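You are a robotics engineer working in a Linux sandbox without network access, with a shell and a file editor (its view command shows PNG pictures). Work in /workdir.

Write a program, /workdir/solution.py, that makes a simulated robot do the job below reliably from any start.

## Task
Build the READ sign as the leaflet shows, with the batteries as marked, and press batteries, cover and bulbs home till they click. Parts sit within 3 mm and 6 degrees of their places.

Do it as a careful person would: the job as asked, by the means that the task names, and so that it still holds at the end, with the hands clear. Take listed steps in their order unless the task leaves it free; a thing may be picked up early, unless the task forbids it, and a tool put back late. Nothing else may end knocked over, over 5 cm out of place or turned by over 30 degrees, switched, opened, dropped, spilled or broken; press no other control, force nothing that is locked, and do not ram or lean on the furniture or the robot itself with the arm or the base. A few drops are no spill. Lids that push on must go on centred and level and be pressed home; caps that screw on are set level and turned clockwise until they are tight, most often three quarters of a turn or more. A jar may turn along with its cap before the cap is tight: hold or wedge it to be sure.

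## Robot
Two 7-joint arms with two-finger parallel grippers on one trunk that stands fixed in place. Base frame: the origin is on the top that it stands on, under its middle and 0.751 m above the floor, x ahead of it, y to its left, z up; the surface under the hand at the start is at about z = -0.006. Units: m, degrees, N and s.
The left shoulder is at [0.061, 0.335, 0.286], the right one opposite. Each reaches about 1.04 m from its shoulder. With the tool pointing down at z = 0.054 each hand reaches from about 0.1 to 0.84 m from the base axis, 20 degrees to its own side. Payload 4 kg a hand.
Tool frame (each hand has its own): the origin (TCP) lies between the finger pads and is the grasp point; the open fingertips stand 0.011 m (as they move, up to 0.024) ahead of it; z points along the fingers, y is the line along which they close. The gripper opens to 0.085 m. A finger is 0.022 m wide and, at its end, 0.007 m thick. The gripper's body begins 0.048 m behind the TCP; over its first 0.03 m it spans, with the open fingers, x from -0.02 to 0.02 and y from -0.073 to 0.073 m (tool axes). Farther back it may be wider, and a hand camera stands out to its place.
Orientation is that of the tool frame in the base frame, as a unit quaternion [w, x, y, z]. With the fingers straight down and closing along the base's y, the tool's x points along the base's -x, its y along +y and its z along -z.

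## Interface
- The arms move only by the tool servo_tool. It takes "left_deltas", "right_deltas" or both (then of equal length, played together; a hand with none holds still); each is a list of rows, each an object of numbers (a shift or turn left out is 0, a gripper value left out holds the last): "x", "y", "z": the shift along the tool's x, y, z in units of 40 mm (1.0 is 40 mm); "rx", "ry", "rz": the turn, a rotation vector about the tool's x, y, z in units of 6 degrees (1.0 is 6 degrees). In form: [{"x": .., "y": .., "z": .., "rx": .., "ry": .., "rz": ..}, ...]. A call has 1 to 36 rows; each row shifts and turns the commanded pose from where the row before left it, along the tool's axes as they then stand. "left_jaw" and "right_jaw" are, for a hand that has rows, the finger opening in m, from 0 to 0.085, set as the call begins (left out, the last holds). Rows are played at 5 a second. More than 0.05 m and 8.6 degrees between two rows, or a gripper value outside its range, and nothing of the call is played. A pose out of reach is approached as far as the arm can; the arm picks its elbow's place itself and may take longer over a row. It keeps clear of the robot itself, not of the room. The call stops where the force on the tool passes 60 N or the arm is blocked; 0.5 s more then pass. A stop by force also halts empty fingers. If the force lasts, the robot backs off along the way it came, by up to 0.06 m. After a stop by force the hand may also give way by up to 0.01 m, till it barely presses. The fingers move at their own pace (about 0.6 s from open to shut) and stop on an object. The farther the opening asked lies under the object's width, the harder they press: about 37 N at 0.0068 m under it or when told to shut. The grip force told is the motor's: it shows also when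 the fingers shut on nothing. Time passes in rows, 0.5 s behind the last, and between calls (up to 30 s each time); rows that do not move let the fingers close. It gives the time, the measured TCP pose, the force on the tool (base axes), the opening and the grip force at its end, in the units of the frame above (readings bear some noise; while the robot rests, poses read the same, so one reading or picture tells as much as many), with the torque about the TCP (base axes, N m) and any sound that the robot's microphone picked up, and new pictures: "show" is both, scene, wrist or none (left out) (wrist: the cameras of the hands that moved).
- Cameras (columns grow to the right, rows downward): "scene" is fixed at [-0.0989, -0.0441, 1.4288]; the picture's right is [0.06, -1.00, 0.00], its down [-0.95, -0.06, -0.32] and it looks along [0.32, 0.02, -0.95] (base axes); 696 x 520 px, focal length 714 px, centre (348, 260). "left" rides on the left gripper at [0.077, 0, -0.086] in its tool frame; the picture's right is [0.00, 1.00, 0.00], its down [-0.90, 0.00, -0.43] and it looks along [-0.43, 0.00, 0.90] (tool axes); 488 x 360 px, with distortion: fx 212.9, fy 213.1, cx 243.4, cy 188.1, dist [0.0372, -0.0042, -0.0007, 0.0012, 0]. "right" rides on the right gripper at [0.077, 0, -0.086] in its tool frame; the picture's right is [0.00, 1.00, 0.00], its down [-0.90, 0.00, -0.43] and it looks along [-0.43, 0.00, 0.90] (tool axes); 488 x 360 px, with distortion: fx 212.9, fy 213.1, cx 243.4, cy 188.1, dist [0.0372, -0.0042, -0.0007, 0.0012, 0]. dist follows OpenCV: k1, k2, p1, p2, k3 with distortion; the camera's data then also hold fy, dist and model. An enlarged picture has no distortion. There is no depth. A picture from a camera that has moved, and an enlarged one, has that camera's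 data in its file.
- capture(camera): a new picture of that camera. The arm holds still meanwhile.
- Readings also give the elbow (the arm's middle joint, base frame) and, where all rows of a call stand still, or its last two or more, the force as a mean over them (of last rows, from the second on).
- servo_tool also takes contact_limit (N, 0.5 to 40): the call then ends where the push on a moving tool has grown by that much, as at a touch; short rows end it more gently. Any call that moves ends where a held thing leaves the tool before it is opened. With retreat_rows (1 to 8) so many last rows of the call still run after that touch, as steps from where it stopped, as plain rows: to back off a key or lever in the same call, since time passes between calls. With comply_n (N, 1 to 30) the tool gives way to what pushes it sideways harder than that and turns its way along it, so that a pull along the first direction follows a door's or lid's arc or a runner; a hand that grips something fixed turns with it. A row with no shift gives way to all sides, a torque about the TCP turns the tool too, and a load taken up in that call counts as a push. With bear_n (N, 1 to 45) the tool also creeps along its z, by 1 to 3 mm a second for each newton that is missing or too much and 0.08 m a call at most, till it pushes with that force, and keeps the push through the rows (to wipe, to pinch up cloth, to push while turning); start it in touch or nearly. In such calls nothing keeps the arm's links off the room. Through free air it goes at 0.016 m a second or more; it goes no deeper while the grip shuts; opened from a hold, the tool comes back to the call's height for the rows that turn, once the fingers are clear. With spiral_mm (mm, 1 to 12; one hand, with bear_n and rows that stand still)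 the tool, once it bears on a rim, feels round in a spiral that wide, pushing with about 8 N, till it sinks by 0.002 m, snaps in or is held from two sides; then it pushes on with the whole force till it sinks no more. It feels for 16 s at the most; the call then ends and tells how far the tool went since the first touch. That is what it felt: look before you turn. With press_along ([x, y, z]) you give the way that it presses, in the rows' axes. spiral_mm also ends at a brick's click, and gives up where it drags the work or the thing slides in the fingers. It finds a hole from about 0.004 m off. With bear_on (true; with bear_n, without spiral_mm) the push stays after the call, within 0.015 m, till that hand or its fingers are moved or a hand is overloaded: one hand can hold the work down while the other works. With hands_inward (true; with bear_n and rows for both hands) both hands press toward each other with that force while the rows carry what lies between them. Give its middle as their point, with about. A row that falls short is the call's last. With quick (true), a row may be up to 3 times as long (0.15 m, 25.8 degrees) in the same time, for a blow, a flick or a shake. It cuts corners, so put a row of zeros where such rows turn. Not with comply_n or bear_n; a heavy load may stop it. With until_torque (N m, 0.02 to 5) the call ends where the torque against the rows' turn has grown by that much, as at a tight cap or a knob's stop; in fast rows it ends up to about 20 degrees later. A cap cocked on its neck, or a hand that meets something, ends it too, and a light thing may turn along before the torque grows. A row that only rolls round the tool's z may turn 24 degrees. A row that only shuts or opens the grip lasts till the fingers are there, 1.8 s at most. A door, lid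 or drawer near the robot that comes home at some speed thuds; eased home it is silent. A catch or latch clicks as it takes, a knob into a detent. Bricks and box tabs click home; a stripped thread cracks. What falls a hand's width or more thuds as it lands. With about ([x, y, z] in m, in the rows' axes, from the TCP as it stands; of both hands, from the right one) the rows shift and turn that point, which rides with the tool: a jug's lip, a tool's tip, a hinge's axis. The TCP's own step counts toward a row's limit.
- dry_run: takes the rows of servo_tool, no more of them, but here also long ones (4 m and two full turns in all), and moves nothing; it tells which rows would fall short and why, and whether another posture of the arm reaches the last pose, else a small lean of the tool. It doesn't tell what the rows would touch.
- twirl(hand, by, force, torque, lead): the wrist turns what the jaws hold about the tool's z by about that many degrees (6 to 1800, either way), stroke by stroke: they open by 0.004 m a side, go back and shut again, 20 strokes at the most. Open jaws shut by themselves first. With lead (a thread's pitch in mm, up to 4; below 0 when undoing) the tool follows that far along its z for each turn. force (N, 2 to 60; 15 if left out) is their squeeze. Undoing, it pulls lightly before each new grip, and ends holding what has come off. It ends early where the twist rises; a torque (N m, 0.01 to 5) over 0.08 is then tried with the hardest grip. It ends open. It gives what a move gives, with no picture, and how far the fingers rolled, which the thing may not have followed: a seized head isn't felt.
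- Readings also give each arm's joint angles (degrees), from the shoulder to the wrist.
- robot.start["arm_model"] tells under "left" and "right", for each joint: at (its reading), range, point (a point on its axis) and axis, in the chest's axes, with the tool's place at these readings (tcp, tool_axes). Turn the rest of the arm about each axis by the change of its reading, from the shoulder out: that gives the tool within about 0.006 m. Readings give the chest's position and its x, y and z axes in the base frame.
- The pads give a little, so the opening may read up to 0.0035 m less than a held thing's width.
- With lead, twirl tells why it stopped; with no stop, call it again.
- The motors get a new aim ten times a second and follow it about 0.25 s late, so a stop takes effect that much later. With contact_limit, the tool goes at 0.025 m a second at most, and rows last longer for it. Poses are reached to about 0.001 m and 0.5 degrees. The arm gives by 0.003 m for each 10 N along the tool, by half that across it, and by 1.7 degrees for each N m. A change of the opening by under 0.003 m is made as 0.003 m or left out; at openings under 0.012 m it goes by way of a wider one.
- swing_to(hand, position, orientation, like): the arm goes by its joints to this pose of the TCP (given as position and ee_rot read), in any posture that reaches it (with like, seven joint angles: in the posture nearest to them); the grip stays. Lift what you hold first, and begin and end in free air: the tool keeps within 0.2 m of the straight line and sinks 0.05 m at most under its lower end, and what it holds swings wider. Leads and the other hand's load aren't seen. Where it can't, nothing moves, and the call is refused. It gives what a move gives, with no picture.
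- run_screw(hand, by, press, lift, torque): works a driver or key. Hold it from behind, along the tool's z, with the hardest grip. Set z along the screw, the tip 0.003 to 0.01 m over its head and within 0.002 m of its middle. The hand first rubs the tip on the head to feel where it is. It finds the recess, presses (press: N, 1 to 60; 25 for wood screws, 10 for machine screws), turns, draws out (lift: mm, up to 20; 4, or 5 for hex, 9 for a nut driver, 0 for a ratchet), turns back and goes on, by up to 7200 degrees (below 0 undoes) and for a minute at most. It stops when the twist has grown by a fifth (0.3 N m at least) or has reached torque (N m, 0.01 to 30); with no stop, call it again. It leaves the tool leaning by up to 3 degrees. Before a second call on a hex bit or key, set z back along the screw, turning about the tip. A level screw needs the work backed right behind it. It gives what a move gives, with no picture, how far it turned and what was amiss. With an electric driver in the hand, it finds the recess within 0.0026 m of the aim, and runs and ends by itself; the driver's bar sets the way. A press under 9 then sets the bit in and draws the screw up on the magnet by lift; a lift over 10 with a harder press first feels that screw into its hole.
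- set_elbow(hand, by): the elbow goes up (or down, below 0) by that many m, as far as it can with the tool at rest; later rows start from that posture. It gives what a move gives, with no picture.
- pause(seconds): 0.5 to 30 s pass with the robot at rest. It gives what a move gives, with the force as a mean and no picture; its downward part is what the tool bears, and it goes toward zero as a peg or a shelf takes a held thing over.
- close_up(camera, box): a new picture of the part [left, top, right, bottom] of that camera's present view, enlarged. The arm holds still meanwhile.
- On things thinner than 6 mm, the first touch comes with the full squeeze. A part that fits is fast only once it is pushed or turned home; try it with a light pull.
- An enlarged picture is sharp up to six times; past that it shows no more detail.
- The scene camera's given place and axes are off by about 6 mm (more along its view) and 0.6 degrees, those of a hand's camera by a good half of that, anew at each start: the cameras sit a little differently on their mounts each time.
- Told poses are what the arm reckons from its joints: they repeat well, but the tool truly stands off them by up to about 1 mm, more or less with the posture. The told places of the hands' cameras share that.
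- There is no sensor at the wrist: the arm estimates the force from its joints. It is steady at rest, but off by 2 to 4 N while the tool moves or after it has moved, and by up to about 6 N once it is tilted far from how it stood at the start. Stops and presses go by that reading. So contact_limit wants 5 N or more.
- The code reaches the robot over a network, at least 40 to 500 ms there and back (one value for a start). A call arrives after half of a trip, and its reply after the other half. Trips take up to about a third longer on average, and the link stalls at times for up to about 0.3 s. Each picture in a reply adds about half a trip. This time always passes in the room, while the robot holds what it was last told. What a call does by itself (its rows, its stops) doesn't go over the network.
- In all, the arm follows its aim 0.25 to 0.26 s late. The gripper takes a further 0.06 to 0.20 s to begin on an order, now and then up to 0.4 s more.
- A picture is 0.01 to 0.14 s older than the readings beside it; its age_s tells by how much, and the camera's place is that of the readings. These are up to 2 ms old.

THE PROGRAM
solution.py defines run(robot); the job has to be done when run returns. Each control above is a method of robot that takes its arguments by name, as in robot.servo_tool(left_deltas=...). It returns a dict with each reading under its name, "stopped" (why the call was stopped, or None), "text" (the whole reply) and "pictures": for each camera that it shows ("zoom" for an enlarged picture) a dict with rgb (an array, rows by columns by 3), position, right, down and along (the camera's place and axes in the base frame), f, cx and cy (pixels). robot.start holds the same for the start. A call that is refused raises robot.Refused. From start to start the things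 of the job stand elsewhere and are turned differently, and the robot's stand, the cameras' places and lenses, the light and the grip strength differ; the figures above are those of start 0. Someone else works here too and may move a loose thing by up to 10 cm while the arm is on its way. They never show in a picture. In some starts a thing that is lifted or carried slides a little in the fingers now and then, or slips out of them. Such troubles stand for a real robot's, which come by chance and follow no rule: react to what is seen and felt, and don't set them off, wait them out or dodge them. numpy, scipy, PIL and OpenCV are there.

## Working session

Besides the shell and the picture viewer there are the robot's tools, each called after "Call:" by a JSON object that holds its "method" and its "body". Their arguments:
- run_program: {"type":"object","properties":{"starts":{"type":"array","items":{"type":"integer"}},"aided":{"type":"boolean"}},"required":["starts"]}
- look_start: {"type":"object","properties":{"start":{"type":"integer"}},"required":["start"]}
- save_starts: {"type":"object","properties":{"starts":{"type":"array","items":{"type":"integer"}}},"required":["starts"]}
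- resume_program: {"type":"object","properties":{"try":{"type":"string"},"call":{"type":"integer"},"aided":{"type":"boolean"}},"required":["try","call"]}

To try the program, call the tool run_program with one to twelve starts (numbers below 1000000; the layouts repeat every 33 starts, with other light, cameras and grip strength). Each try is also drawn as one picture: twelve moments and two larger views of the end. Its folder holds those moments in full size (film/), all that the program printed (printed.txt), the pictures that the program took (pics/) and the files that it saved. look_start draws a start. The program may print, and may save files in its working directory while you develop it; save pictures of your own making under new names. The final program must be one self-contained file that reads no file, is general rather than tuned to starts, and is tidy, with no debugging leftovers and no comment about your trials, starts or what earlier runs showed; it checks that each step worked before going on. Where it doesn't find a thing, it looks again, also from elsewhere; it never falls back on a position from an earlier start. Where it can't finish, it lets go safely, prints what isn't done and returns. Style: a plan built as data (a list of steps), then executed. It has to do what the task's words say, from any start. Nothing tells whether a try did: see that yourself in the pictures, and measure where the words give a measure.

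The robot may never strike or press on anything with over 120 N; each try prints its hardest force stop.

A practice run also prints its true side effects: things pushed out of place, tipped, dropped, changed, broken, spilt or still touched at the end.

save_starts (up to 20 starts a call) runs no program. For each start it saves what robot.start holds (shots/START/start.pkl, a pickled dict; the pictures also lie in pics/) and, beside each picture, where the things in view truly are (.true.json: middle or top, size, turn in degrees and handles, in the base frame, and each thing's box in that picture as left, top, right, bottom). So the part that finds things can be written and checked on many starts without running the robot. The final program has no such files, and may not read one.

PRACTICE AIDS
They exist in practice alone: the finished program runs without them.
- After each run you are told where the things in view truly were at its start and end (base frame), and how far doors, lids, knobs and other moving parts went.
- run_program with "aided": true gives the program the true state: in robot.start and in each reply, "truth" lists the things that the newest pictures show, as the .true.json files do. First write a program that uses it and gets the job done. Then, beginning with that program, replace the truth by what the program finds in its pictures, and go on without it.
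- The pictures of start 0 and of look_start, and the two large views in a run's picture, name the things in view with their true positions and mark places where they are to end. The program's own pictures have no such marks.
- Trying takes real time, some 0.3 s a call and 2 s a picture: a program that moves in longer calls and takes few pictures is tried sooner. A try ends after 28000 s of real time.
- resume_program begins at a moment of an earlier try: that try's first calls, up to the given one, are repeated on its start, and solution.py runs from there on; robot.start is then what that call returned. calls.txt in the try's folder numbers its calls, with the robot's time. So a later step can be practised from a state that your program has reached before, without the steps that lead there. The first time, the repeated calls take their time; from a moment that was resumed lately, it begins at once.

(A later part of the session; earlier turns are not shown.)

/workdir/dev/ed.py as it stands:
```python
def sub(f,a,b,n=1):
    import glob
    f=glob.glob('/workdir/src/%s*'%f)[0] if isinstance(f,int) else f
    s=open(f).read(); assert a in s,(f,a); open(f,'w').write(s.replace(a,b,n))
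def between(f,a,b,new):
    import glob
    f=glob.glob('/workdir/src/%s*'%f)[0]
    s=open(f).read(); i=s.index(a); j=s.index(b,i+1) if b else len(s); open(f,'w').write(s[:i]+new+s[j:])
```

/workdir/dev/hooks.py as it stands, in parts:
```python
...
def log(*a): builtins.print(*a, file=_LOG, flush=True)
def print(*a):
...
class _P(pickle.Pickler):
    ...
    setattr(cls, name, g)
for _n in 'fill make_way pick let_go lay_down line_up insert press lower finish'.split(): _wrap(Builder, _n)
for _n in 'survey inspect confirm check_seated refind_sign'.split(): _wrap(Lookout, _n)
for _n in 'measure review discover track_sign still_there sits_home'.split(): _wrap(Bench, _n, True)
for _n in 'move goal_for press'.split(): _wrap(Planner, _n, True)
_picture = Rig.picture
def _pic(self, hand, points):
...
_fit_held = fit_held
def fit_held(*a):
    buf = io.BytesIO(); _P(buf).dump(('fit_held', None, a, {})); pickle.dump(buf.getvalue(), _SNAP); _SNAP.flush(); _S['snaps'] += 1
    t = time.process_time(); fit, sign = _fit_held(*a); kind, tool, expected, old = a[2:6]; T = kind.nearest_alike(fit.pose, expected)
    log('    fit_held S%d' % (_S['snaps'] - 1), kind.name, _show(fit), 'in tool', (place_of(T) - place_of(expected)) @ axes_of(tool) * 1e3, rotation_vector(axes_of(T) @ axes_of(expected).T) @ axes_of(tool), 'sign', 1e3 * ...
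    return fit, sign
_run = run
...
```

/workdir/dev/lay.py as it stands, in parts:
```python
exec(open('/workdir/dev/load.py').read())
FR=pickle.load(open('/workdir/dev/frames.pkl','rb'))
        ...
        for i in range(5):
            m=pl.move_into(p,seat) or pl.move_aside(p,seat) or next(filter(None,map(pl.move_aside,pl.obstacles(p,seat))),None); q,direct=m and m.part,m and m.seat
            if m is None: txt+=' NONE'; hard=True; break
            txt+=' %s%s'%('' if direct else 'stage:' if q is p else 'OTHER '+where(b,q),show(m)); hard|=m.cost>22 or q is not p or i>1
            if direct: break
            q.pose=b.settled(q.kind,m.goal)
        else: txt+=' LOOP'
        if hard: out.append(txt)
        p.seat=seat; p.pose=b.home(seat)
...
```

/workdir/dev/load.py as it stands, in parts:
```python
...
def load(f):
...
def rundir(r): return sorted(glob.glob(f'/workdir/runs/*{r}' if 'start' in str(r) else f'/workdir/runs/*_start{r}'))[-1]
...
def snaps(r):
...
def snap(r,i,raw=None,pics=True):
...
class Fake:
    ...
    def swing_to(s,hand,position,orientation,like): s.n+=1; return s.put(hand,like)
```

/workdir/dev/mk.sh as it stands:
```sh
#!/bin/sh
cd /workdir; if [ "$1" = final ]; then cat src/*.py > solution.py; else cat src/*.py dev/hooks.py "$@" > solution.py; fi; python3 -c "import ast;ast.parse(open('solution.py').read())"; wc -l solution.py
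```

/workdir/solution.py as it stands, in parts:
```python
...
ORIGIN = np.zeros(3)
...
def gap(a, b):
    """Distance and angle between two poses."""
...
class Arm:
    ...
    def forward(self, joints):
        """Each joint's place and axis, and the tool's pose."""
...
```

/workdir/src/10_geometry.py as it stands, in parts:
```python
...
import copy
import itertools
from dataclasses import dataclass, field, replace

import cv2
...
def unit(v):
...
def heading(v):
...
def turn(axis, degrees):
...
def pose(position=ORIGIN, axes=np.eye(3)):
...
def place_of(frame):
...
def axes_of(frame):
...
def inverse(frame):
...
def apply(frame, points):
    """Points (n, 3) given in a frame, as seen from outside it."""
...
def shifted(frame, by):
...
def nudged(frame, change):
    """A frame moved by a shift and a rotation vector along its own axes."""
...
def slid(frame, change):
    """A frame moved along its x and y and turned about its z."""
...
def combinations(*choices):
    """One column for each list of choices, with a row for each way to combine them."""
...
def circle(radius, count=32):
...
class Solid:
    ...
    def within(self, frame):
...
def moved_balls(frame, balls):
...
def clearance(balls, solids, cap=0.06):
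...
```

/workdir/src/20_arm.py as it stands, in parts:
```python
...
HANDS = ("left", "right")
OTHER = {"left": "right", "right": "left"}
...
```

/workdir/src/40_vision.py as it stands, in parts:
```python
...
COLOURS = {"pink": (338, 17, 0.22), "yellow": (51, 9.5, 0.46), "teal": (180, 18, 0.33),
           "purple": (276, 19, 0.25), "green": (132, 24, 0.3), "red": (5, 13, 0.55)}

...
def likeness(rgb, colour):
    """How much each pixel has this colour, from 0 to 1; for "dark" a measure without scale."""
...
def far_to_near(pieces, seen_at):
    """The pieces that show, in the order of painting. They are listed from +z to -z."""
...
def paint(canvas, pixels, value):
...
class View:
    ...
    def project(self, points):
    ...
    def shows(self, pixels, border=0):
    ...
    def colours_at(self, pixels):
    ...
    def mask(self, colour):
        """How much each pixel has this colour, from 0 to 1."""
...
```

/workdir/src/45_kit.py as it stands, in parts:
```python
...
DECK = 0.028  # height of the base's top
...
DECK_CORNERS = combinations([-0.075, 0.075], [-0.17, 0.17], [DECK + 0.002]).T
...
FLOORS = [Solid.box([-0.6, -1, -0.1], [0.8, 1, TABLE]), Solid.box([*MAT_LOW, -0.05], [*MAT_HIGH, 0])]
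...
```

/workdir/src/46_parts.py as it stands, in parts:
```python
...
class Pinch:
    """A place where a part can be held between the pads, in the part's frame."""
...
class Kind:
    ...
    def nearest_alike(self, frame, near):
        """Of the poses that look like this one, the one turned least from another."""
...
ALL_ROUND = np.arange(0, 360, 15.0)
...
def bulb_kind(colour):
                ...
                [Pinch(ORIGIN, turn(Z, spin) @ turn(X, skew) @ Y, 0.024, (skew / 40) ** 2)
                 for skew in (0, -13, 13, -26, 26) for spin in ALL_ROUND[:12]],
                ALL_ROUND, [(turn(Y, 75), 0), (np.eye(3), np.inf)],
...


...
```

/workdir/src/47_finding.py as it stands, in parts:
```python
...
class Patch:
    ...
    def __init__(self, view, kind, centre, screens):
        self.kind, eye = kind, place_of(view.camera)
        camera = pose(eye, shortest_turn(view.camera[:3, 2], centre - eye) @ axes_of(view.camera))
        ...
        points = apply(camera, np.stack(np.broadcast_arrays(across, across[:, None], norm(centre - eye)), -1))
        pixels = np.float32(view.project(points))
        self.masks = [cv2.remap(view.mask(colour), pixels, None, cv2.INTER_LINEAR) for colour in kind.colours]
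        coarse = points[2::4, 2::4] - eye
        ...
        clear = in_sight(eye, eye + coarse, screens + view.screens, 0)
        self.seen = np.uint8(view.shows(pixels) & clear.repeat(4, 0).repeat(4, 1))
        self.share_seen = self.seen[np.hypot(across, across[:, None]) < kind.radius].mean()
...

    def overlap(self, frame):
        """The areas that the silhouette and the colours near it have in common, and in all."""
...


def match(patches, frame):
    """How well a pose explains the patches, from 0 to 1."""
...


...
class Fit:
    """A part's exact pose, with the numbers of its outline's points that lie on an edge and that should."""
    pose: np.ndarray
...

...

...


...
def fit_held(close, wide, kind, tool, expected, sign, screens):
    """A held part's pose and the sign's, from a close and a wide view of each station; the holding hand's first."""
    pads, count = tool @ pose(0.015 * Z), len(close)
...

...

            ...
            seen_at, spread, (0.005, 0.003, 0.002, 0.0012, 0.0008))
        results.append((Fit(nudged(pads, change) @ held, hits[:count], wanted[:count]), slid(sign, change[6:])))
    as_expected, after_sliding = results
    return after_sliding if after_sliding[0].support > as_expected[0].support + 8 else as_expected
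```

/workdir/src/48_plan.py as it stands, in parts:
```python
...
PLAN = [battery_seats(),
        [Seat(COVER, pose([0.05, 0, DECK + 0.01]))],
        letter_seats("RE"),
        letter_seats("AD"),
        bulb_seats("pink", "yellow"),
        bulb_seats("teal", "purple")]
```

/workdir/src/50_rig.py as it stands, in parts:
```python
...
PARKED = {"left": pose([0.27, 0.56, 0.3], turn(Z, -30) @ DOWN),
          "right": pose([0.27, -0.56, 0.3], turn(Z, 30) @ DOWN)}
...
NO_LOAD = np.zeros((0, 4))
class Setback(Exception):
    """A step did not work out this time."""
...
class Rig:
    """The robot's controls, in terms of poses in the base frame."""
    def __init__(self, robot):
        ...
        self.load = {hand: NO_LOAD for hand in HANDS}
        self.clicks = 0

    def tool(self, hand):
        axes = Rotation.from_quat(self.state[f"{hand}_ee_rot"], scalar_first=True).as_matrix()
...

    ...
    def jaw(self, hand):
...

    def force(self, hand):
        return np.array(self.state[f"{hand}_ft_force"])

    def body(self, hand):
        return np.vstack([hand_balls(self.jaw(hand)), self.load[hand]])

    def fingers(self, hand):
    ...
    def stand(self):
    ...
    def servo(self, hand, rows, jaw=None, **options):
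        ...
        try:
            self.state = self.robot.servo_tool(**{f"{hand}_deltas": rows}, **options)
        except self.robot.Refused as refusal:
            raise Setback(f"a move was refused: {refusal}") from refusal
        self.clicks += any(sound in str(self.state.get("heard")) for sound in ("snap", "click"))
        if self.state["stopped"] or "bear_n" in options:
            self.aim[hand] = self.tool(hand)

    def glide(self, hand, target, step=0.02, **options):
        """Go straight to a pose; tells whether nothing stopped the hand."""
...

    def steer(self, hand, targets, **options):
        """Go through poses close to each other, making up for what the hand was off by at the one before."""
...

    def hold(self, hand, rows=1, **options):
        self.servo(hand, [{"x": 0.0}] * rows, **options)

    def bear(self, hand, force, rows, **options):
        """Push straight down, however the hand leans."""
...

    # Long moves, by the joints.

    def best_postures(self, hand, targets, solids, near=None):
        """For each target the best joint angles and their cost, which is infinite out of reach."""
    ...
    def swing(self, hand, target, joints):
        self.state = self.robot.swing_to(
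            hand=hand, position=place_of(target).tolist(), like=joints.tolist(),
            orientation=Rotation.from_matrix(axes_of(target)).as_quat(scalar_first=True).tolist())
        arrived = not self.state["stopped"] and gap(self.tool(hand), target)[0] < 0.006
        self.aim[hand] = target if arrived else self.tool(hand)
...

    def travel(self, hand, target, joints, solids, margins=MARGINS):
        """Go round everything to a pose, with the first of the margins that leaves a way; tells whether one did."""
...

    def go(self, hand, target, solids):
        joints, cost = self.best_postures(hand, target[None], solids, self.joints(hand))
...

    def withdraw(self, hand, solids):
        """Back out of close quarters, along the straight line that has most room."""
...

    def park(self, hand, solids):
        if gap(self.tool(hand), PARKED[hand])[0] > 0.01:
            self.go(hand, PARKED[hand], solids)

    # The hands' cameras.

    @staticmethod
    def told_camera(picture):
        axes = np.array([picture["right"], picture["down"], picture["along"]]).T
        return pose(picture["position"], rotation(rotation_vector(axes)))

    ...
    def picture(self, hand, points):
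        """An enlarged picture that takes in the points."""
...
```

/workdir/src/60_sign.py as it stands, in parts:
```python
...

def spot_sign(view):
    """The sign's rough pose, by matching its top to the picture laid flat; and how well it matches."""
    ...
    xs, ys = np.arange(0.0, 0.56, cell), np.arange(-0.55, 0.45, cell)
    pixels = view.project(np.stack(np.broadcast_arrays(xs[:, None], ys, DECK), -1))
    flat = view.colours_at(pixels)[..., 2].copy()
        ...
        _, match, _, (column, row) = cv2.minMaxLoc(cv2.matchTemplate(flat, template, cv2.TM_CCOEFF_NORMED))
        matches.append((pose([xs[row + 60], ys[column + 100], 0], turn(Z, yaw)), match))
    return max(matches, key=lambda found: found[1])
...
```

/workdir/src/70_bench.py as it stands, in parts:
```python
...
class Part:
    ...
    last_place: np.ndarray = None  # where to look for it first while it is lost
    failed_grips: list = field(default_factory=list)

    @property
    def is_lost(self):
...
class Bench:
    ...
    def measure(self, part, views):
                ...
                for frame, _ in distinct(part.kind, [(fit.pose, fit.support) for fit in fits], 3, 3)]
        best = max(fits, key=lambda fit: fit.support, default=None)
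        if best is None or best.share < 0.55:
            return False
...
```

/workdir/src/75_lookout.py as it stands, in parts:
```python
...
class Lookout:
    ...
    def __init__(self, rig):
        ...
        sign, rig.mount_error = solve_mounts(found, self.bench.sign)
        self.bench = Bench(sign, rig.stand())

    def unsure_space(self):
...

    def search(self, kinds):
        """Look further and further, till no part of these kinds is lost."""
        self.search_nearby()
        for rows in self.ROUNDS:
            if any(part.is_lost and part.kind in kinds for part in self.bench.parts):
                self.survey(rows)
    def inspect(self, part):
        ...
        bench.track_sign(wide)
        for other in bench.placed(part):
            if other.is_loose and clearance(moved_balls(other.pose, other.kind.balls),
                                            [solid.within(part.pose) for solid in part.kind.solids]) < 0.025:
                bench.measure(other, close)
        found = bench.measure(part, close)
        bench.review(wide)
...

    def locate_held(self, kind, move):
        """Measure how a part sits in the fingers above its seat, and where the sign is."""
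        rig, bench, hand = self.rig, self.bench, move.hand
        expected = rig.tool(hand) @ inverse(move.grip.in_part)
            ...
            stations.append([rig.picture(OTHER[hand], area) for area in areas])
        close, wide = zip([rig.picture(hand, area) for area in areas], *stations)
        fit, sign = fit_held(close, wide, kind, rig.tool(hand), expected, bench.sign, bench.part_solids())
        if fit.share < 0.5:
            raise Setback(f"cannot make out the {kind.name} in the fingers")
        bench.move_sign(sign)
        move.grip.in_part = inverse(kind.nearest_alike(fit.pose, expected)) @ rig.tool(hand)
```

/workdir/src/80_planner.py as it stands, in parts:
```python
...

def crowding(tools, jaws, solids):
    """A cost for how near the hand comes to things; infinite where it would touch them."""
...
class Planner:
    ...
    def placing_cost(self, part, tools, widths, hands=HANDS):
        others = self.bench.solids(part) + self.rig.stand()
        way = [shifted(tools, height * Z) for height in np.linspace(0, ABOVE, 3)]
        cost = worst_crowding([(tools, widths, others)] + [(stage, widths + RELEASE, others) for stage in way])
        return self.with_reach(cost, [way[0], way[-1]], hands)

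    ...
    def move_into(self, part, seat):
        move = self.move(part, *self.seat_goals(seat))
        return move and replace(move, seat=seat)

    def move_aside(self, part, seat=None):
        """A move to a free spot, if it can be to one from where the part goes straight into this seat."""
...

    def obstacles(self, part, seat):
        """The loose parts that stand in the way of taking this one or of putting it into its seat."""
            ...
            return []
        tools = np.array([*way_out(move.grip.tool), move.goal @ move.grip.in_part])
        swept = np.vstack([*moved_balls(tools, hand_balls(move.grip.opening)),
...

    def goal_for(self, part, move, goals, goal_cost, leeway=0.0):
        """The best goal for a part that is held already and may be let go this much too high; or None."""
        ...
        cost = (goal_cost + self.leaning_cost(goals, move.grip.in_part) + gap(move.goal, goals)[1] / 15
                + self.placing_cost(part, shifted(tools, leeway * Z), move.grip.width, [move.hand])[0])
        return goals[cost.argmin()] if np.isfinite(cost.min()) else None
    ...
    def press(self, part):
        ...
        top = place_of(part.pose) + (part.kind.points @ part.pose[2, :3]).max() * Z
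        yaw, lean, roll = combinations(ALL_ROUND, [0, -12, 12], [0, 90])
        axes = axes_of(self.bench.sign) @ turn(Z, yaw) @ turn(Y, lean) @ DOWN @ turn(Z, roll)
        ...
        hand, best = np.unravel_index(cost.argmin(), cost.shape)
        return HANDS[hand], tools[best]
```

```bash
cd /workdir && python3 - <<'E'
exec(open('dev/ed.py').read())
sub(10,"import itertools\n","import itertools\nfrom contextlib import suppress\n")
# facing of letters
sub(40,'"red": (5, 13, 0.55)}','"red": (5, 13, 0.55), "wood": (33, 11, 0.2)}')
between(47,"    def overlap(self, frame):","def match(",'''    def painted(self, frame, number):
        """The part's silhouette, filled with a number for each piece."""
        seen_at, canvas = self.from_base @ frame, np.zeros_like(self.seen)
        for piece in far_to_near(self.kind.pieces, seen_at):
            local = piece.points @ seen_at[:3, :3].T + seen_at[:3, 3]
            paint(canvas, self.focus * local[:, :2] / local[:, 2:] + (self.SIZE - 1) / 2, number(piece))
        return canvas

    def overlap(self, frame):
        """The areas that the silhouette and the colours near it have in common, and in all."""
        canvas = self.painted(frame, lambda piece: [None, *self.kind.colours].index(piece.colour))
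        fringe = (cv2.dilate(canvas, self.FRINGE) > 0) & (canvas == 0)
        canvas *= self.seen
        common = sum(mask[canvas == i + 1].sum() for i, mask in enumerate(self.masks))
        return common, np.count_nonzero(canvas) + self.coloured[fringe].sum()

    def bare_wood(self, frame):
        """Where the part's bare back should show: the area that looks like wood, less the area that doesn't."""
        back = self.painted(frame, lambda piece: int(piece.back_only)) * self.seen
        return np.sum(back * (2 * likeness(self.view.colours_at(self.pixels), "wood") - 1))


''')
sub(47,"self.kind, eye = kind, place_of(view.camera)","self.view, self.kind, eye = view, kind, place_of(view.camera)")
sub(47,"        pixels = np.float32(view.project(points))","        self.pixels = np.float32(view.project(points))")
sub(47,"view.mask(colour), pixels,","view.mask(colour), self.pixels,")
sub(47,"view.shows(pixels) & clear","view.shows(self.pixels) & clear")
sub(70,"        best = max(fits, key=lambda fit: fit.support, default=None)\n","""        patches = self.patches(part, views, place_of(part.pose))
        best = max(fits, default=None,
                   key=lambda fit: fit.support + sum(patch.bare_wood(fit.pose) for patch in patches) / 40)
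""")
sub(46,'''                 for skew in (0, -13, 13, -26, 26) for spin in ALL_ROUND[:12]],''','''                 for skew in (0, -13, 13, -26, 26) for spin in ALL_ROUND[:12]] + [Pinch(-0.007 * Z, Z, 0.038, 6.0)],''')
# rig
between(50,"    def steer(self","    def hold(","")
sub(50,"        self.clicks = 0\n","        self.trail = {hand: [] for hand in HANDS}  # the poses and postures that it has swung from\n        self.clicks = 0\n")
sub(50,'''    def tool(self, hand):''','''    def take_in(self, reply):
        self.state = reply
        self.clicks += any(sound in str(reply.get("heard")) for sound in ("snap", "click"))

    def tool(self, hand):''')
sub(50,'''self.state = self.robot.servo_tool(**{f"{hand}_deltas": rows}, **options)''','''self.take_in(self.robot.servo_tool(**{f"{hand}_deltas": rows}, **options))''')
sub(50,'''        self.clicks += any(sound in str(self.state.get("heard")) for sound in ("snap", "click"))\n''','')
sub(50,'''        self.state = self.robot.swing_to(''','''        origin = self.tool(hand), self.joints(hand)
        self.take_in(self.robot.swing_to(''')
sub(50,'''.as_quat(scalar_first=True).tolist())
''','''.as_quat(scalar_first=True).tolist()))
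        self.trail[hand].append(origin)
''')
between(50,"    def go(self","    def withdraw(",'''    def reach(self, hand, target, solids):
        """Go round everything to a pose, in the best posture; tells whether there was a way."""
        joints, cost = self.best_postures(hand, target[None], solids, self.joints(hand))
        return np.isfinite(cost[0]) and self.travel(hand, target, joints[0], solids)

    def go(self, hand, target, solids):
        if not self.reach(hand, target, solids):
            raise Setback(f"no clear way for the {hand} arm")

''')
between(50,"    def park(self","    # The hands' cameras",'''    def park(self, hand, solids):
        """Go out of the way; out of a tight corner, back as the hand came."""
        if gap(self.tool(hand), PARKED[hand])[0] > 0.01:
            for tool, joints in self.trail[hand][:-9:-1]:
                if self.reach(hand, PARKED[hand], solids):
                    return
                self.travel(hand, tool, joints, solids)
            self.go(hand, PARKED[hand], solids)

''')
between(50,"    def force(self","    def body(","")
# lookout
sub(75,'''        for other in bench.placed(part):
            if other.is_loose and clearance(moved_balls(other.pose, other.kind.balls),
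                                            [solid.within(part.pose) for solid in part.kind.solids]) < 0.025:
                bench.measure(other, close)
''','''        for other in bench.loose_near(moved_balls(part.pose, part.kind.balls), 0.025, part):
            bench.measure(other, close)
''')
sub(75,'''    def locate_held(self, kind, move):''','''    def locate_held(self, move):''')
sub(75,'''rig, bench, hand = self.rig, self.bench, move.hand''','''rig, bench, hand, kind = self.rig, self.bench, move.hand, move.part.kind''')
sub(75,'''        close, wide = zip([rig.picture(hand, area) for area in areas], *stations)
        fit, sign = fit_held(close, wide, kind, rig.tool(hand), expected, bench.sign, bench.part_solids())
''','''        rig.park(OTHER[hand], bench.solids())
        close, wide = zip([rig.picture(hand, area) for area in areas], *stations)
        fit, sign_fit = fit_held(close, wide, kind, rig.tool(hand), expected, bench.sign, bench.part_solids())
        if sign_fit.share < 0.45:
            self.is_sign_lost = True
            raise Setback("the sign is no longer where it was")
''')
sub(75,"bench.move_sign(sign)\n        move.grip","bench.move_sign(sign_fit.pose)\n        move.grip")
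sub(75,"        self.bench = Bench(sign, rig.stand())\n","        self.bench, self.is_sign_lost = Bench(sign, rig.stand()), False\n")
sub(75,'''    def search(self, kinds):
        """Look further and further, till no part of these kinds is lost."""
''','''    def search_sign(self):
        bench, before = self.bench, self.bench.sign
        area = apply(before, DECK_CORNERS * [2.3, 1.6, 1])
        views, = self.views_round(area, 0.36, self.unsure_space(), [area])
        for sign in [before] + [spot_sign(view, before[2, 3])[0] for view in views]:
            bench.move_sign(sign)
            if views and bench.track_sign(views):
                self.is_sign_lost = False
                return bench.review(views)
        bench.move_sign(before)
        raise Setback("the sign is not to be seen")

    def search(self, kind):
        """Look further and further, till neither the sign nor a part of this kind is lost."""
        if self.is_sign_lost:
            self.search_sign()
''')
sub(75,"part.is_lost and part.kind in kinds","part.is_lost and part.kind is kind")
sub(60,"def spot_sign(view):","def spot_sign(view, level=0.0):")
sub(60,"xs[:, None], ys, DECK)","xs[:, None], ys, level + DECK)")
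sub(60,"ys[column + 100], 0]","ys[column + 100], level]")
sub(47,'''        results.append((Fit(nudged(pads, change) @ held, hits[:count], wanted[:count]), slid(sign, change[6:])))''','''        results.append((Fit(nudged(pads, change) @ held, hits[:count], wanted[:count]),
                        Fit(slid(sign, change[6:]), hits[count:], wanted[count:])))''')
sub(47,'''"""A part's exact pose, with''','''"""A thing's exact pose, with''')
sub(47,'''"""A held part's pose and the sign's, from''','''"""Fits of a held part and of the sign, from''')
sub(70,"    failed_grips: list = field(default_factory=list)\n","    failed_grips: list = field(default_factory=list)\n    presses: int = 0  # how often it was pressed hard since it was last let go\n")
# planner
between(80,"    def move_aside(self","    def obstacles(",'''    def move_aside(self, part):
        return self.move(part, *self.spare_goals(part, place_of(part.pose)))

    def move_halfway(self, part, seat):
        """A move to a free spot from where the part goes straight into its seat; None if there is none."""
        goals, cost = self.spare_goals(part, place_of(part.pose))
        moves, lying = [], part.pose
        for _ in range(6):
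            if (move := self.move(part, goals, cost)) is None:
                break
            part.pose = self.bench.settled(part.kind, move.goal)
            onward = self.move_into(part, seat)
            part.pose = lying
            if onward:
                moves.append(replace(move, cost=move.cost + onward.cost))
                if onward.cost < self.EASY:
                    break
            cost = cost + [10 * (gap(part.kind.nearest_alike(goal, move.goal), move.goal)[1] < 40) for goal in goals]
        return min(moves, key=lambda move: move.cost, default=None)

''')
sub(80,'''        move = self.move(part, *self.seat_goals(seat))
''','''        """A move into a seat; None if there is none, or if something lies on the seat."""
        way_in = shifted(self.bench.home(seat), np.linspace(0, ABOVE * Z, 5))
        if self.bench.loose_near(np.vstack(moved_balls(way_in, part.kind.balls)), 0.001, part):
            return None
        move = self.move(part, *self.seat_goals(seat))
''')
sub(80,'''        tools = np.array([*way_out(move.grip.tool), move.goal @ move.grip.in_part])''','''        tools = np.array(way_out(move.grip.tool) + way_in(move.goal @ move.grip.in_part))''')
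sub(80,'''        way_in = shifted(self.bench.home(seat), np.linspace(0, ABOVE * Z, 5))
        if self.bench.loose_near(np.vstack(moved_balls(way_in, part.kind.balls)), 0.001, part):''','''        swept = np.vstack([moved_balls(frame, part.kind.balls) for frame in way_in(self.bench.home(seat))])
        if self.bench.loose_near(swept, 0.001, part):''')
sub(80,"        way = [shifted(tools, height * Z) for height in np.linspace(0, ABOVE, 3)]\n","        way = way_in(tools)\n")
sub(80,'''def crowding(''','''def way_in(goals):
    """Poses on the way down to a goal."""
    return [shifted(goals, height * Z) for height in np.linspace(ABOVE, 0, 3)]


def crowding(''')
sub(80,"for stage in way])\n        return self.with_reach(cost, [way[0], way[-1]], hands)","for stage in way[::-1]])\n        return self.with_reach(cost, [way[0], way[-1]], hands)")
sub(80,"combinations(ALL_ROUND, [0, -12, 12], [0, 90])","combinations(ALL_ROUND, [0, -12, 12, -30, 30, -50, 50], [0, 90])")
sub(80,'''        return HANDS[hand], tools[best]
''','''        return HANDS[hand], tools[best]

    def drag(self, part):
        """The same, with the shift along the bench that gives the part most room."""
        hand, tool = self.press(part)
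        things, shifts = self.bench.solids(part)[len(FLOORS):] + self.rig.stand(), circle(0.018, 16)
        room = sum(clearance(moved_balls(shifted(part.pose, share * shifts + lift * Z), part.kind.balls), things)
                   for share, lift in ((0.3, 0), (0.6, 0), (1, 0), (1, 0.09)))
        cost = crowding(shifted(tool, shifts), 0.0, things) - 500 * room
        if np.isinf(cost.min()):
            raise Setback(f"no grip suits the {part.kind.name}")
        return hand, tool, shifts[cost.argmin()]
''')
E
cat > src/90_builder.py <<'E'
# ---------------------------------------------------------------- doing the job

class Builder:
    """Works through the plan, one seat at a time, and recovers from setbacks."""
    TOUCH = 7
    HOVER = 0.009  # the height over a seat's rim at which a part is lined up
    TRIES = 14  # for each seat

    def __init__(self, rig):
        self.rig, self.lookout = rig, Lookout(rig)
        self.bench = self.lookout.bench
        self.planner = Planner(rig, self.bench)
        self.carrying = None  # the move of the part in the fingers

    def open_seats(self, step):
        return [seat for seat in step if all(part.seat is not seat for part in self.bench.parts)]

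    def do_step(self, step):
        """Fill the seats of one step of the plan; tells whether all are filled."""
        tries = dict.fromkeys(step, 0)
        while seats := [seat for seat in self.open_seats(step) if tries[seat] < self.TRIES]:
            seat = min(seats, key=lambda seat: tries[seat] // 4)
            tries[seat] += 1
            try:
                self.empty_hands()
                self.work_on(seat)
            except Setback as setback:
                print(f"Setback with the {seat.kind.name}: {setback}")
                self.stand_back()
        return not self.open_seats(step)

    def work_on(self, seat):
        """Do the next thing toward having a part fast in this seat."""
        bench, kind = self.bench, seat.kind
        self.lookout.search(kind)
        part = self.part_for(seat)
        self.lookout.inspect(part)
        height, clicks = bench.height_in(seat, part), self.rig.clicks
        is_home = height < 0.002 and (not kind.clicks or part.presses >= 2)
        if not is_home:
            if np.isfinite(height) and part.presses < 2:
                self.press(part, seat)
            elif move := self.planner.move_into(part, seat):
                self.pick(move)
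                clicks = self.rig.clicks
                self.insert(move)
            else:
                return self.make_way(part, seat)
        if is_home or kind.clicks and self.rig.clicks > clicks:
            part.seat, part.pose = seat, bench.home(seat)

    def part_for(self, seat):
        """The part that is in a seat already, or else the handiest of its kind that is in none."""
        bench = self.bench
        others = [other for step in PLAN for other in step if other.kind is seat.kind and other is not seat]
        parts = [part for part in bench.parts if part.kind is seat.kind and part.is_loose
                 and all(np.isinf(bench.height_in(other, part)) for other in others)]
        if not parts:
            raise Setback("it is nowhere to be seen")
        return min(parts, key=lambda part: (bench.height_in(seat, part),
                                            gap(part.pose, bench.home(seat))[0] + 0.02 * len(part.failed_grips)))

    def make_way(self, part, seat):
        """Lay a part where it is easier to take, or clear away what hinders it, or drag it into the open."""
        planner = self.planner
        move = planner.move_halfway(part, seat)
        suspects = [] if move else planner.obstacles(part, seat) + [part]
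        for suspect in suspects:
            if suspect is not part:
                self.lookout.inspect(suspect)
            if move := planner.move_aside(suspect):
                break
        if move:
            self.pick(move)
            self.lay_down(move)
        else:
            self.drag(min(suspects, key=lambda suspect: len(suspect.failed_grips)))

    # Carrying.

    def pick(self, move):
        rig, part, hand, grip = self.rig, move.part, move.hand, move.grip
        _, raised, *_, start = way_out(grip.tool)
        part.failed_grips.append(grip.tool)
        rig.park(OTHER[hand], self.bench.solids())
        rig.hold(hand, jaw=grip.opening)
        rig.go(hand, start, self.bench.solids())
        self.lookout.confirm(hand, part)
        if rig.glide(hand, raised, 0.005, contact_limit=self.TOUCH):
            rig.glide(hand, grip.tool, 0.003, contact_limit=self.TOUCH)
        if gap(rig.tool(hand), grip.tool)[0] > 0.002:
            raise Setback("the fingers met something on their way down")
        rig.hold(hand, 2, jaw=0)
        if rig.jaw(hand) < grip.width - 0.005:
            rig.hold(hand, jaw=grip.opening)
            raise Setback("the fingers missed it")
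        part.pose, part.is_carried, self.carrying = None, True, move
        rig.load[hand] = moved_balls(inverse(grip.in_part), part.kind.balls)
        for target in (raised, start):
            rig.glide(hand, target, 0.005)
            self.check_grip()

    def check_grip(self):
        rig, move = self.rig, self.carrying
        if rig.state["stopped"]:
            rig.hold(move.hand, 2)
        if rig.jaw(move.hand) < 0.006:
            move.part.lose(place_of(rig.tool(move.hand) @ inverse(move.grip.in_part)))
            self.carrying, rig.load[move.hand] = None, NO_LOAD
            raise Setback(f"the {move.part.kind.name} slipped out of the fingers")

    def lower(self, move):
        """Lower the held part till it touches; tells how far above its goal it is then."""
        rig, hand, level = self.rig, move.hand, (move.goal @ move.grip.in_part)[2, 3]
        rig.glide(hand, shifted(rig.aim[hand], (level - rig.tool(hand)[2, 3] - 0.002) * Z), 0.0015,
                  contact_limit=self.TOUCH - 1)
        self.check_grip()
        return rig.tool(hand)[2, 3] - level

    def let_go(self, move):
        rig, part, hand = self.rig, move.part, move.hand
        part.pose, part.is_carried, part.presses = rig.tool(hand) @ inverse(move.grip.in_part), False, 0
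        self.carrying, rig.load[hand] = None, NO_LOAD
        rig.hold(hand, 2, jaw=max(move.grip.width, rig.jaw(hand)) + RELEASE)
        rig.withdraw(hand, self.bench.solids())

    def lay_down(self, move):
        self.rig.go(move.hand, shifted(move.goal @ move.grip.in_part, ABOVE * Z), self.bench.solids())
        self.lower(move)
        self.let_go(move)

    # Fitting.

    def line_up(self, move):
        """Bring the held part to hover right above its seat, by what the cameras see of both."""
        rig, hand, kind = self.rig, move.hand, move.part.kind
        for looks in range(4):
            goal = self.planner.goal_for(move, *self.planner.seat_goals(move.seat), 0.4 * kind.engaged)
            if goal is None:
                raise Setback("it does not go into its seat the way that it is held")
            move.goal = goal
            hover = shifted(goal @ move.grip.in_part, (kind.entry + self.HOVER) * Z)
            distance, angle = gap(rig.tool(hand), hover)
            if distance > 0.015 or angle > 15:
                rig.withdraw(hand, self.bench.solids())
                rig.go(hand, shifted(goal @ move.grip.in_part, ABOVE * Z), self.bench.solids())
            rig.glide(hand, hover, 0.003, contact_limit=2 * self.TOUCH)
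            self.check_grip()
            if looks and distance < 0.004 and angle < 4:
                return
            self.lookout.locate_held(move)
            rig.load[hand] = moved_balls(inverse(move.grip.in_part), kind.balls)
        raise Setback("it does not keep still in the fingers")

    def insert(self, move):
        rig, hand, kind, clicks = self.rig, move.hand, move.part.kind, self.rig.clicks
        for attempt in range(3):
            self.line_up(move)
            height = self.lower(move)
            if height > kind.engaged and attempt:
                before = rig.tool(hand)[2, 3]
                rig.bear(hand, 6, 2, spiral_mm=2)
                height += rig.tool(hand)[2, 3] - before
            if height < kind.engaged or rig.clicks > clicks:
                break
        else:
            raise Setback("it does not find its way into the seat")
        for force in (14, 24, 33) if kind.clicks else (8,):
            if rig.clicks == clicks:
                rig.bear(hand, force, 6)
        self.let_go(move)

    def touch(self, hand, tool):
        """Set the shut fingertips down on something."""
        self.rig.park(OTHER[hand], self.bench.solids())
        self.rig.hold(hand, jaw=0)
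        self.rig.go(hand, shifted(tool, ABOVE * Z), self.bench.solids())
        self.rig.glide(hand, shifted(tool, -0.002 * Z), 0.002, contact_limit=self.TOUCH - 1)

    def lift_off(self, hand):
        self.rig.glide(hand, shifted(self.rig.tool(hand), ABOVE * Z), 0.008)

    def press(self, part, seat):
        """Press a part home with the fingertips, harder and harder till it clicks."""
        rig, clicks = self.rig, self.rig.clicks
        part.pose = self.bench.home(seat)
        hand, tool = self.planner.press(part)
        self.touch(hand, tool)
        for force in (20, 33, 45) if part.kind.clicks else (15,):
            if rig.clicks == clicks:
                rig.bear(hand, force, 6)
        if part.kind.clicks and rig.clicks == clicks:
            rig.glide(hand, shifted(rig.tool(hand), -0.018 * Z), 0.001)
        part.presses += 1
        self.lift_off(hand)

    def drag(self, part):
        hand, tool, shift = self.planner.drag(part)
        part.failed_grips.append(tool)
        self.touch(hand, tool)
        self.rig.bear(hand, 5, 12, shift)
        part.pose = shifted(part.pose, shift / 2)
        self.lift_off(hand)

    # Getting out of trouble.

    def empty_hands(self):
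        """Lay down what is still in the fingers."""
        if move := self.carrying:
            rig, planner = self.rig, self.planner
            rig.hold(move.hand, 2)
            self.check_grip()
            goal = planner.goal_for(move, *planner.spare_goals(move.part, place_of(rig.tool(move.hand))))
            move.goal = move.grip.tool @ inverse(move.grip.in_part) if goal is None else goal
            self.lay_down(move)

    def stand_back(self):
        """Bring both hands out into the open, and the empty ones out of the way."""
        for hand in HANDS + HANDS[:1]:
            with suppress(Setback):
                self.rig.withdraw(hand, self.bench.solids())
                if not len(self.rig.load[hand]):
                    self.rig.park(hand, self.bench.solids())

    def finish(self):
        """Let go of everything, if need be right below the hand, and stand back."""
        with suppress(Setback):
            self.empty_hands()
        if move := self.carrying:
            with suppress(Setback):
                self.lower(move)
                self.let_go(move)
        self.stand_back()


def run(robot):
    try:
        builder = Builder(Rig(robot))
    except Setback as setback:
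        print(f"Nothing is done: {setback}")
        return
    for step in PLAN:
        if not builder.do_step(step):
            break
    builder.finish()
    missing = [seat.kind.name for step in PLAN for seat in builder.open_seats(step)]
    print("Not done: " + ", ".join(missing) if missing else "The sign is built.")
E
python3 - <<'E'
exec(open('/workdir/dev/ed.py').read())
sub(80,"def goal_for(self, part, move,","def goal_for(self, move,")
sub(80,"self.placing_cost(part, shifted(tools, leeway","self.placing_cost(move.part, shifted(tools, leeway")
H='/workdir/dev/hooks.py'
sub(H,"'fill make_way pick let_go lay_down line_up insert press lower finish'","'work_on make_way pick let_go lay_down insert press drag lower finish'")
sub(H,"survey inspect confirm check_seated refind_sign","survey inspect search_sign")
sub(H,"fit, sign = _fit_held(*a);","fit, sf = _fit_held(*a); sign = sf.pose;")
sub(H,"'sign', 1e3 * place_of(inverse(old)","'sign %.2f' % sf.share, 1e3 * place_of(inverse(old)")
sub(H,"return fit, sign","return fit, sf")
sub(H,"'move goal_for press'","'move goal_for press drag'")
sub(H,"_picture = Rig.picture","""_go = Rig.go
def _go2(self, *a):
    try: _go(self, *a)
    except Setback:
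        buf = io.BytesIO(); _P(buf).dump(('go', self, a, {})); pickle.dump(buf.getvalue(), _SNAP); _SNAP.flush(); log('  go failed S%d' % _S['snaps']); _S['snaps'] += 1
        raise
Rig.go = _go2
_picture = Rig.picture""")
sub('/workdir/dev/lay.py',"pl.move_aside(p,seat) or next(filter(None,map(pl.move_aside,pl.obstacles(p,seat))),None);","pl.move_halfway(p,seat) or next(filter(None,map(pl.move_aside,pl.obstacles(p,seat)+[p])),None);")
sub('/workdir/dev/lay.py',"            if m is None: txt+=' NONE'; hard=True; break\n","""            if m is None:
                hard=True
                try: h,T,s=pl.drag(p)
                except Setback as e: txt+=' NONE '+str(e); break
                txt+=' DRAG%d,%d'%(lean_of(T),heading(s)); p.pose=shifted(p.pose,s/(1+p.kind.is_round)); continue
""")
E
cd /workdir; dev/mk.sh; cat > /tmp/t1.py <<'E'
exec(open('/workdir/dev/load.py').read())
for r in (3,25,28,7):
    SN=snaps(r); L=open(rundir(r)+'/log.txt').read(); print(r,end=': ')
    for S in list(map(int,re.findall(r'measure S(\d+) <letter',L)))[:9]:
        name,b,(part,views)=snap(r,0,SN[S]); h0=heading(part.pose[:3,2]); ok=b.measure(part,views); P=b.patches(part,views,place_of(part.pose))
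        print(part.kind.name[-1],'%d>%d'%(h0,heading(part.pose[:3,2])),'w%d/%d'%tuple(sum(p.bare_wood(T) for p in P)/40 for T in (part.pose,part.pose@pose(axes=turn(Y,180)))),end=' | ')
    print()
E
python3 /tmp/t1.py & OMP_NUM_THREADS=1 python3 dev/lay.py 0 "[3,8,19,24]"; wait
```

```text
2253 solution.py
3 44s purple bulb@[-48 416  12] h-172 DRAG11,112 stage:r11/11 c21 l19/55 c8
3: R 180>-179 w48/-60 | R -179>-179 w51/-59 | E 180>-179 w50/-22 | E -179>-179 w59/28 | A -177>-179 w34/-46 | A -178>-178 w34/-48 | A -179>0 w19/-47 | A -179>-179 w36/-42 | D 179>-179 w44/-56 | 
25: R 176>177 w44/-54 | R 177>177 w44/-62 | E 176>177 w48/0 | E 177>177 w38/-44 | A 175>177 w33/-50 | A 177>176 w34/-51 | A 177>-2 w28/-46 | A 177>176 w34/-44 | D 178>177 w46/-56 | 
28: R 178>178 w46/-60 | R 177>177 w47/-58 | E 180>178 w52/21 | E 178>178 w53/31 | A 176>177 w36/-43 | A 178>178 w38/-46 | D 178>178 w44/-54 | D 177>178 w46/-60 | 
7: R 177>176 w47/-59 | R 176>176 w41/-61 | E 177>176 w48/-36 | E 176>175 w37/-39 | A 173>176 w34/-50 | A 176>175 w33/-49 | D 176>176 w44/-61 | D 175>175 w44/-61 | 
8 35s purple bulb@[-22 417  12] h-168 DRAG11,89 stage:l11/11 c17 l19/55 c8
19 34s yellow bulb@[ 42 417  12] h-177 DRAG0,89 stage:l11/7 c16 l50/25 c6
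24 24s cover@[103 -74  10] h86 DRAG0,0 r0/0 c3 | yellow bulb@[-106  397    5] h70 stage:r20/20 c22 r50/25 c9
```

```bash
cd /workdir && python3 - <<'E'
exec(open('dev/ed.py').read())
sub(46,''' for spin in ALL_ROUND[:12]] + [Pinch(-0.007 * Z, Z, 0.038, 6.0)],''',''' for spin in ALL_ROUND[:12]]
                + [Pinch(-0.007 * Z, across, 0.038, 6.0) for across in unit(Z + circle(0.25, 4))],''')
between(50,"    def hold(self","    # Long moves",'''    def hold(self, hand, rows=1, jaw=None):
        self.servo(hand, [{"x": 0.0}] * rows, jaw)

    def bear(self, hand, force, rows, shift=ORIGIN, **options):
        """Push straight down, however the hand leans, and meanwhile go by a shift."""
        axes = axes_of(self.aim[hand])
        row = dict(zip("xyz", (shift @ axes / 0.04 / rows).tolist()))
        self.servo(hand, [row] * rows, bear_n=force, press_along=(-Z @ axes).tolist(), **options)

''')
E
grep -n "def circle" -A4 src/10*; export OMP_NUM_THREADS=1; (timeout 570 python3 dev/lay.py 0.012 "range(33,66,2)" > /tmp/l0.txt 2>&1 &  timeout 570 python3 dev/lay.py 0.012 "range(34,66,2)" > /tmp/l1.txt 2>&1; wait); sort -n /tmp/l0.txt /tmp/l1.txt | grep -v "s $"
```

```text
119:def circle(radius, count=32):
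120-    return turn(Z, np.arange(count) * 360 / count) @ (radius * X)
121-
122-
123-def sphere(radius, count):
33 67s battery@[  36 -201    6] h50 stage:r0/30 c27 l0/0 c7 | yellow bulb@[ 27 202  12] h129 DRAG0,0 DRAG0,0 DRAG0,-22 stage:l20/14 c16 l29/45 c7
35 32s battery@[ 185 -198    6] h-84 OTHER letter A@[  83 -245   46] h-179r19/19 c4 stage:r9/4 c17 r0/0 c6
36 21s battery@[148  92   6] h-122 r50/50 c24 | purple bulb@[-56 411  12] h-139 stage:r10/10 c26 l9/65 c10
38 48s pink bulb@[-54 260  12] h-68 DRAG0,180 stage:r21/6 c19 l29/45 c7 | teal bulb@[ 34 404  12] h6 DRAG0,89 stage:l20/5 c25 l9/65 c10
39 21s cover@[ 193 -183   10] h89 r50/50 c25
40 46s pink bulb@[-144  365    5] h-102 stage:r14/7 c24 l59/15 c8 | purple bulb@[ -5 413  12] h176 stage:r10/10 c28 l19/54 c9
41 22s battery@[227 195   0] h-89 stage:r39/9 c24 r0/0 c7 | yellow bulb@[-102  339    8] h-42 stage:l40/25 c27 r29/45 c8
43 30s teal bulb@[-59 225  12] h89 OTHER purple bulb@[-94 215  12] h122l11/7 c4 stage:r19/8 c21 r50/24 c8
45 19s cover@[227  15  10] h76 l50/50 c25
47 42s yellow bulb@[ 36 203  12] h176 DRAG0,-45 stage:l10/24 c23 l50/25 c7
48 12s cover@[207 -75   9] h101 r40/40 c22
51 52s pink bulb@[ 29 418  12] h10 stage:l0/0 c26 l9/65 c10 | yellow bulb@[ 42 201  12] h-179 DRAG0,-45 stage:l0/0 c24 l9/65 c10
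52 23s yellow bulb@[ 47 414  12] h-2 stage:l0/0 c24 l9/65 c10
56 71s teal bulb@[-58 249  12] h-104 DRAG0,180 DRAG0,-157 l42/34 c15 | purple bulb@[-108  283   12] h-171 l38/69 c22
58 20s yellow bulb@[-15 452   5] h173 stage:r10/4 c27 l10/66 c11
64 33s teal bulb@[ 29 402  12] h-87 DRAG0,89 l39/35 c11
65 21s yellow bulb@[-47 403  12] h44 stage:r10/4 c24 l19/55 c9
```

```bash
cd /workdir && dev/mk.sh && python3 -m pyflakes solution.py 2>&1 | head; cat > /tmp/t1.py <<'E'
exec(open('/workdir/dev/load.py').read())
name,pl,a=snap(12,27,pics=False); rig=pl.rig; rig.trail={h:[] for h in HANDS}; f=Fake(rig)
for q in ([-30,46,-52,131,-45,15,152],[-53,32,-43,130,-12,58,109],[35,17,-52,124,14,59,124]):
    q=np.array(q,float); rig.trail['left'].append((rig.arms['left'].forward(q)[2],q))
t=time.time(); rig.park('left',pl.bench.solids()); print(f.n,time.time()-t)
for r in (28,25,7):
  SN=snaps(r); print(r,[round(float(fit_held(*snap(r,0,SN[int(S)])[2])[1].share),2) for S in re.findall(r'fit_held S(\d+)',open(rundir(r)+'/log.txt').read())])
E
python3 /tmp/t1.py
```

```text
2256 solution.py
python3.13: No module named pyflakes
4 4.975636959075928
28 [1.0, 0.99, 0.98, 1.0, 0.97, 0.98, 0.99, 1.0, 0.99, 0.96, 0.99, 0.98, 0.98, 0.99, 0.94, 0.97]
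25 [1.0, 0.97, 0.97, 0.99, 0.99, 0.99, 0.97, 0.99, 0.92, 1.0, 0.99, 0.99, 0.98, 0.99, 0.85]
7 [0.99, 0.98, 0.99, 0.99, 1.0, 1.0, 0.99, 0.98, 0.99, 0.9, 0.99, 0.98, 0.97, 0.96, 0.95]
```

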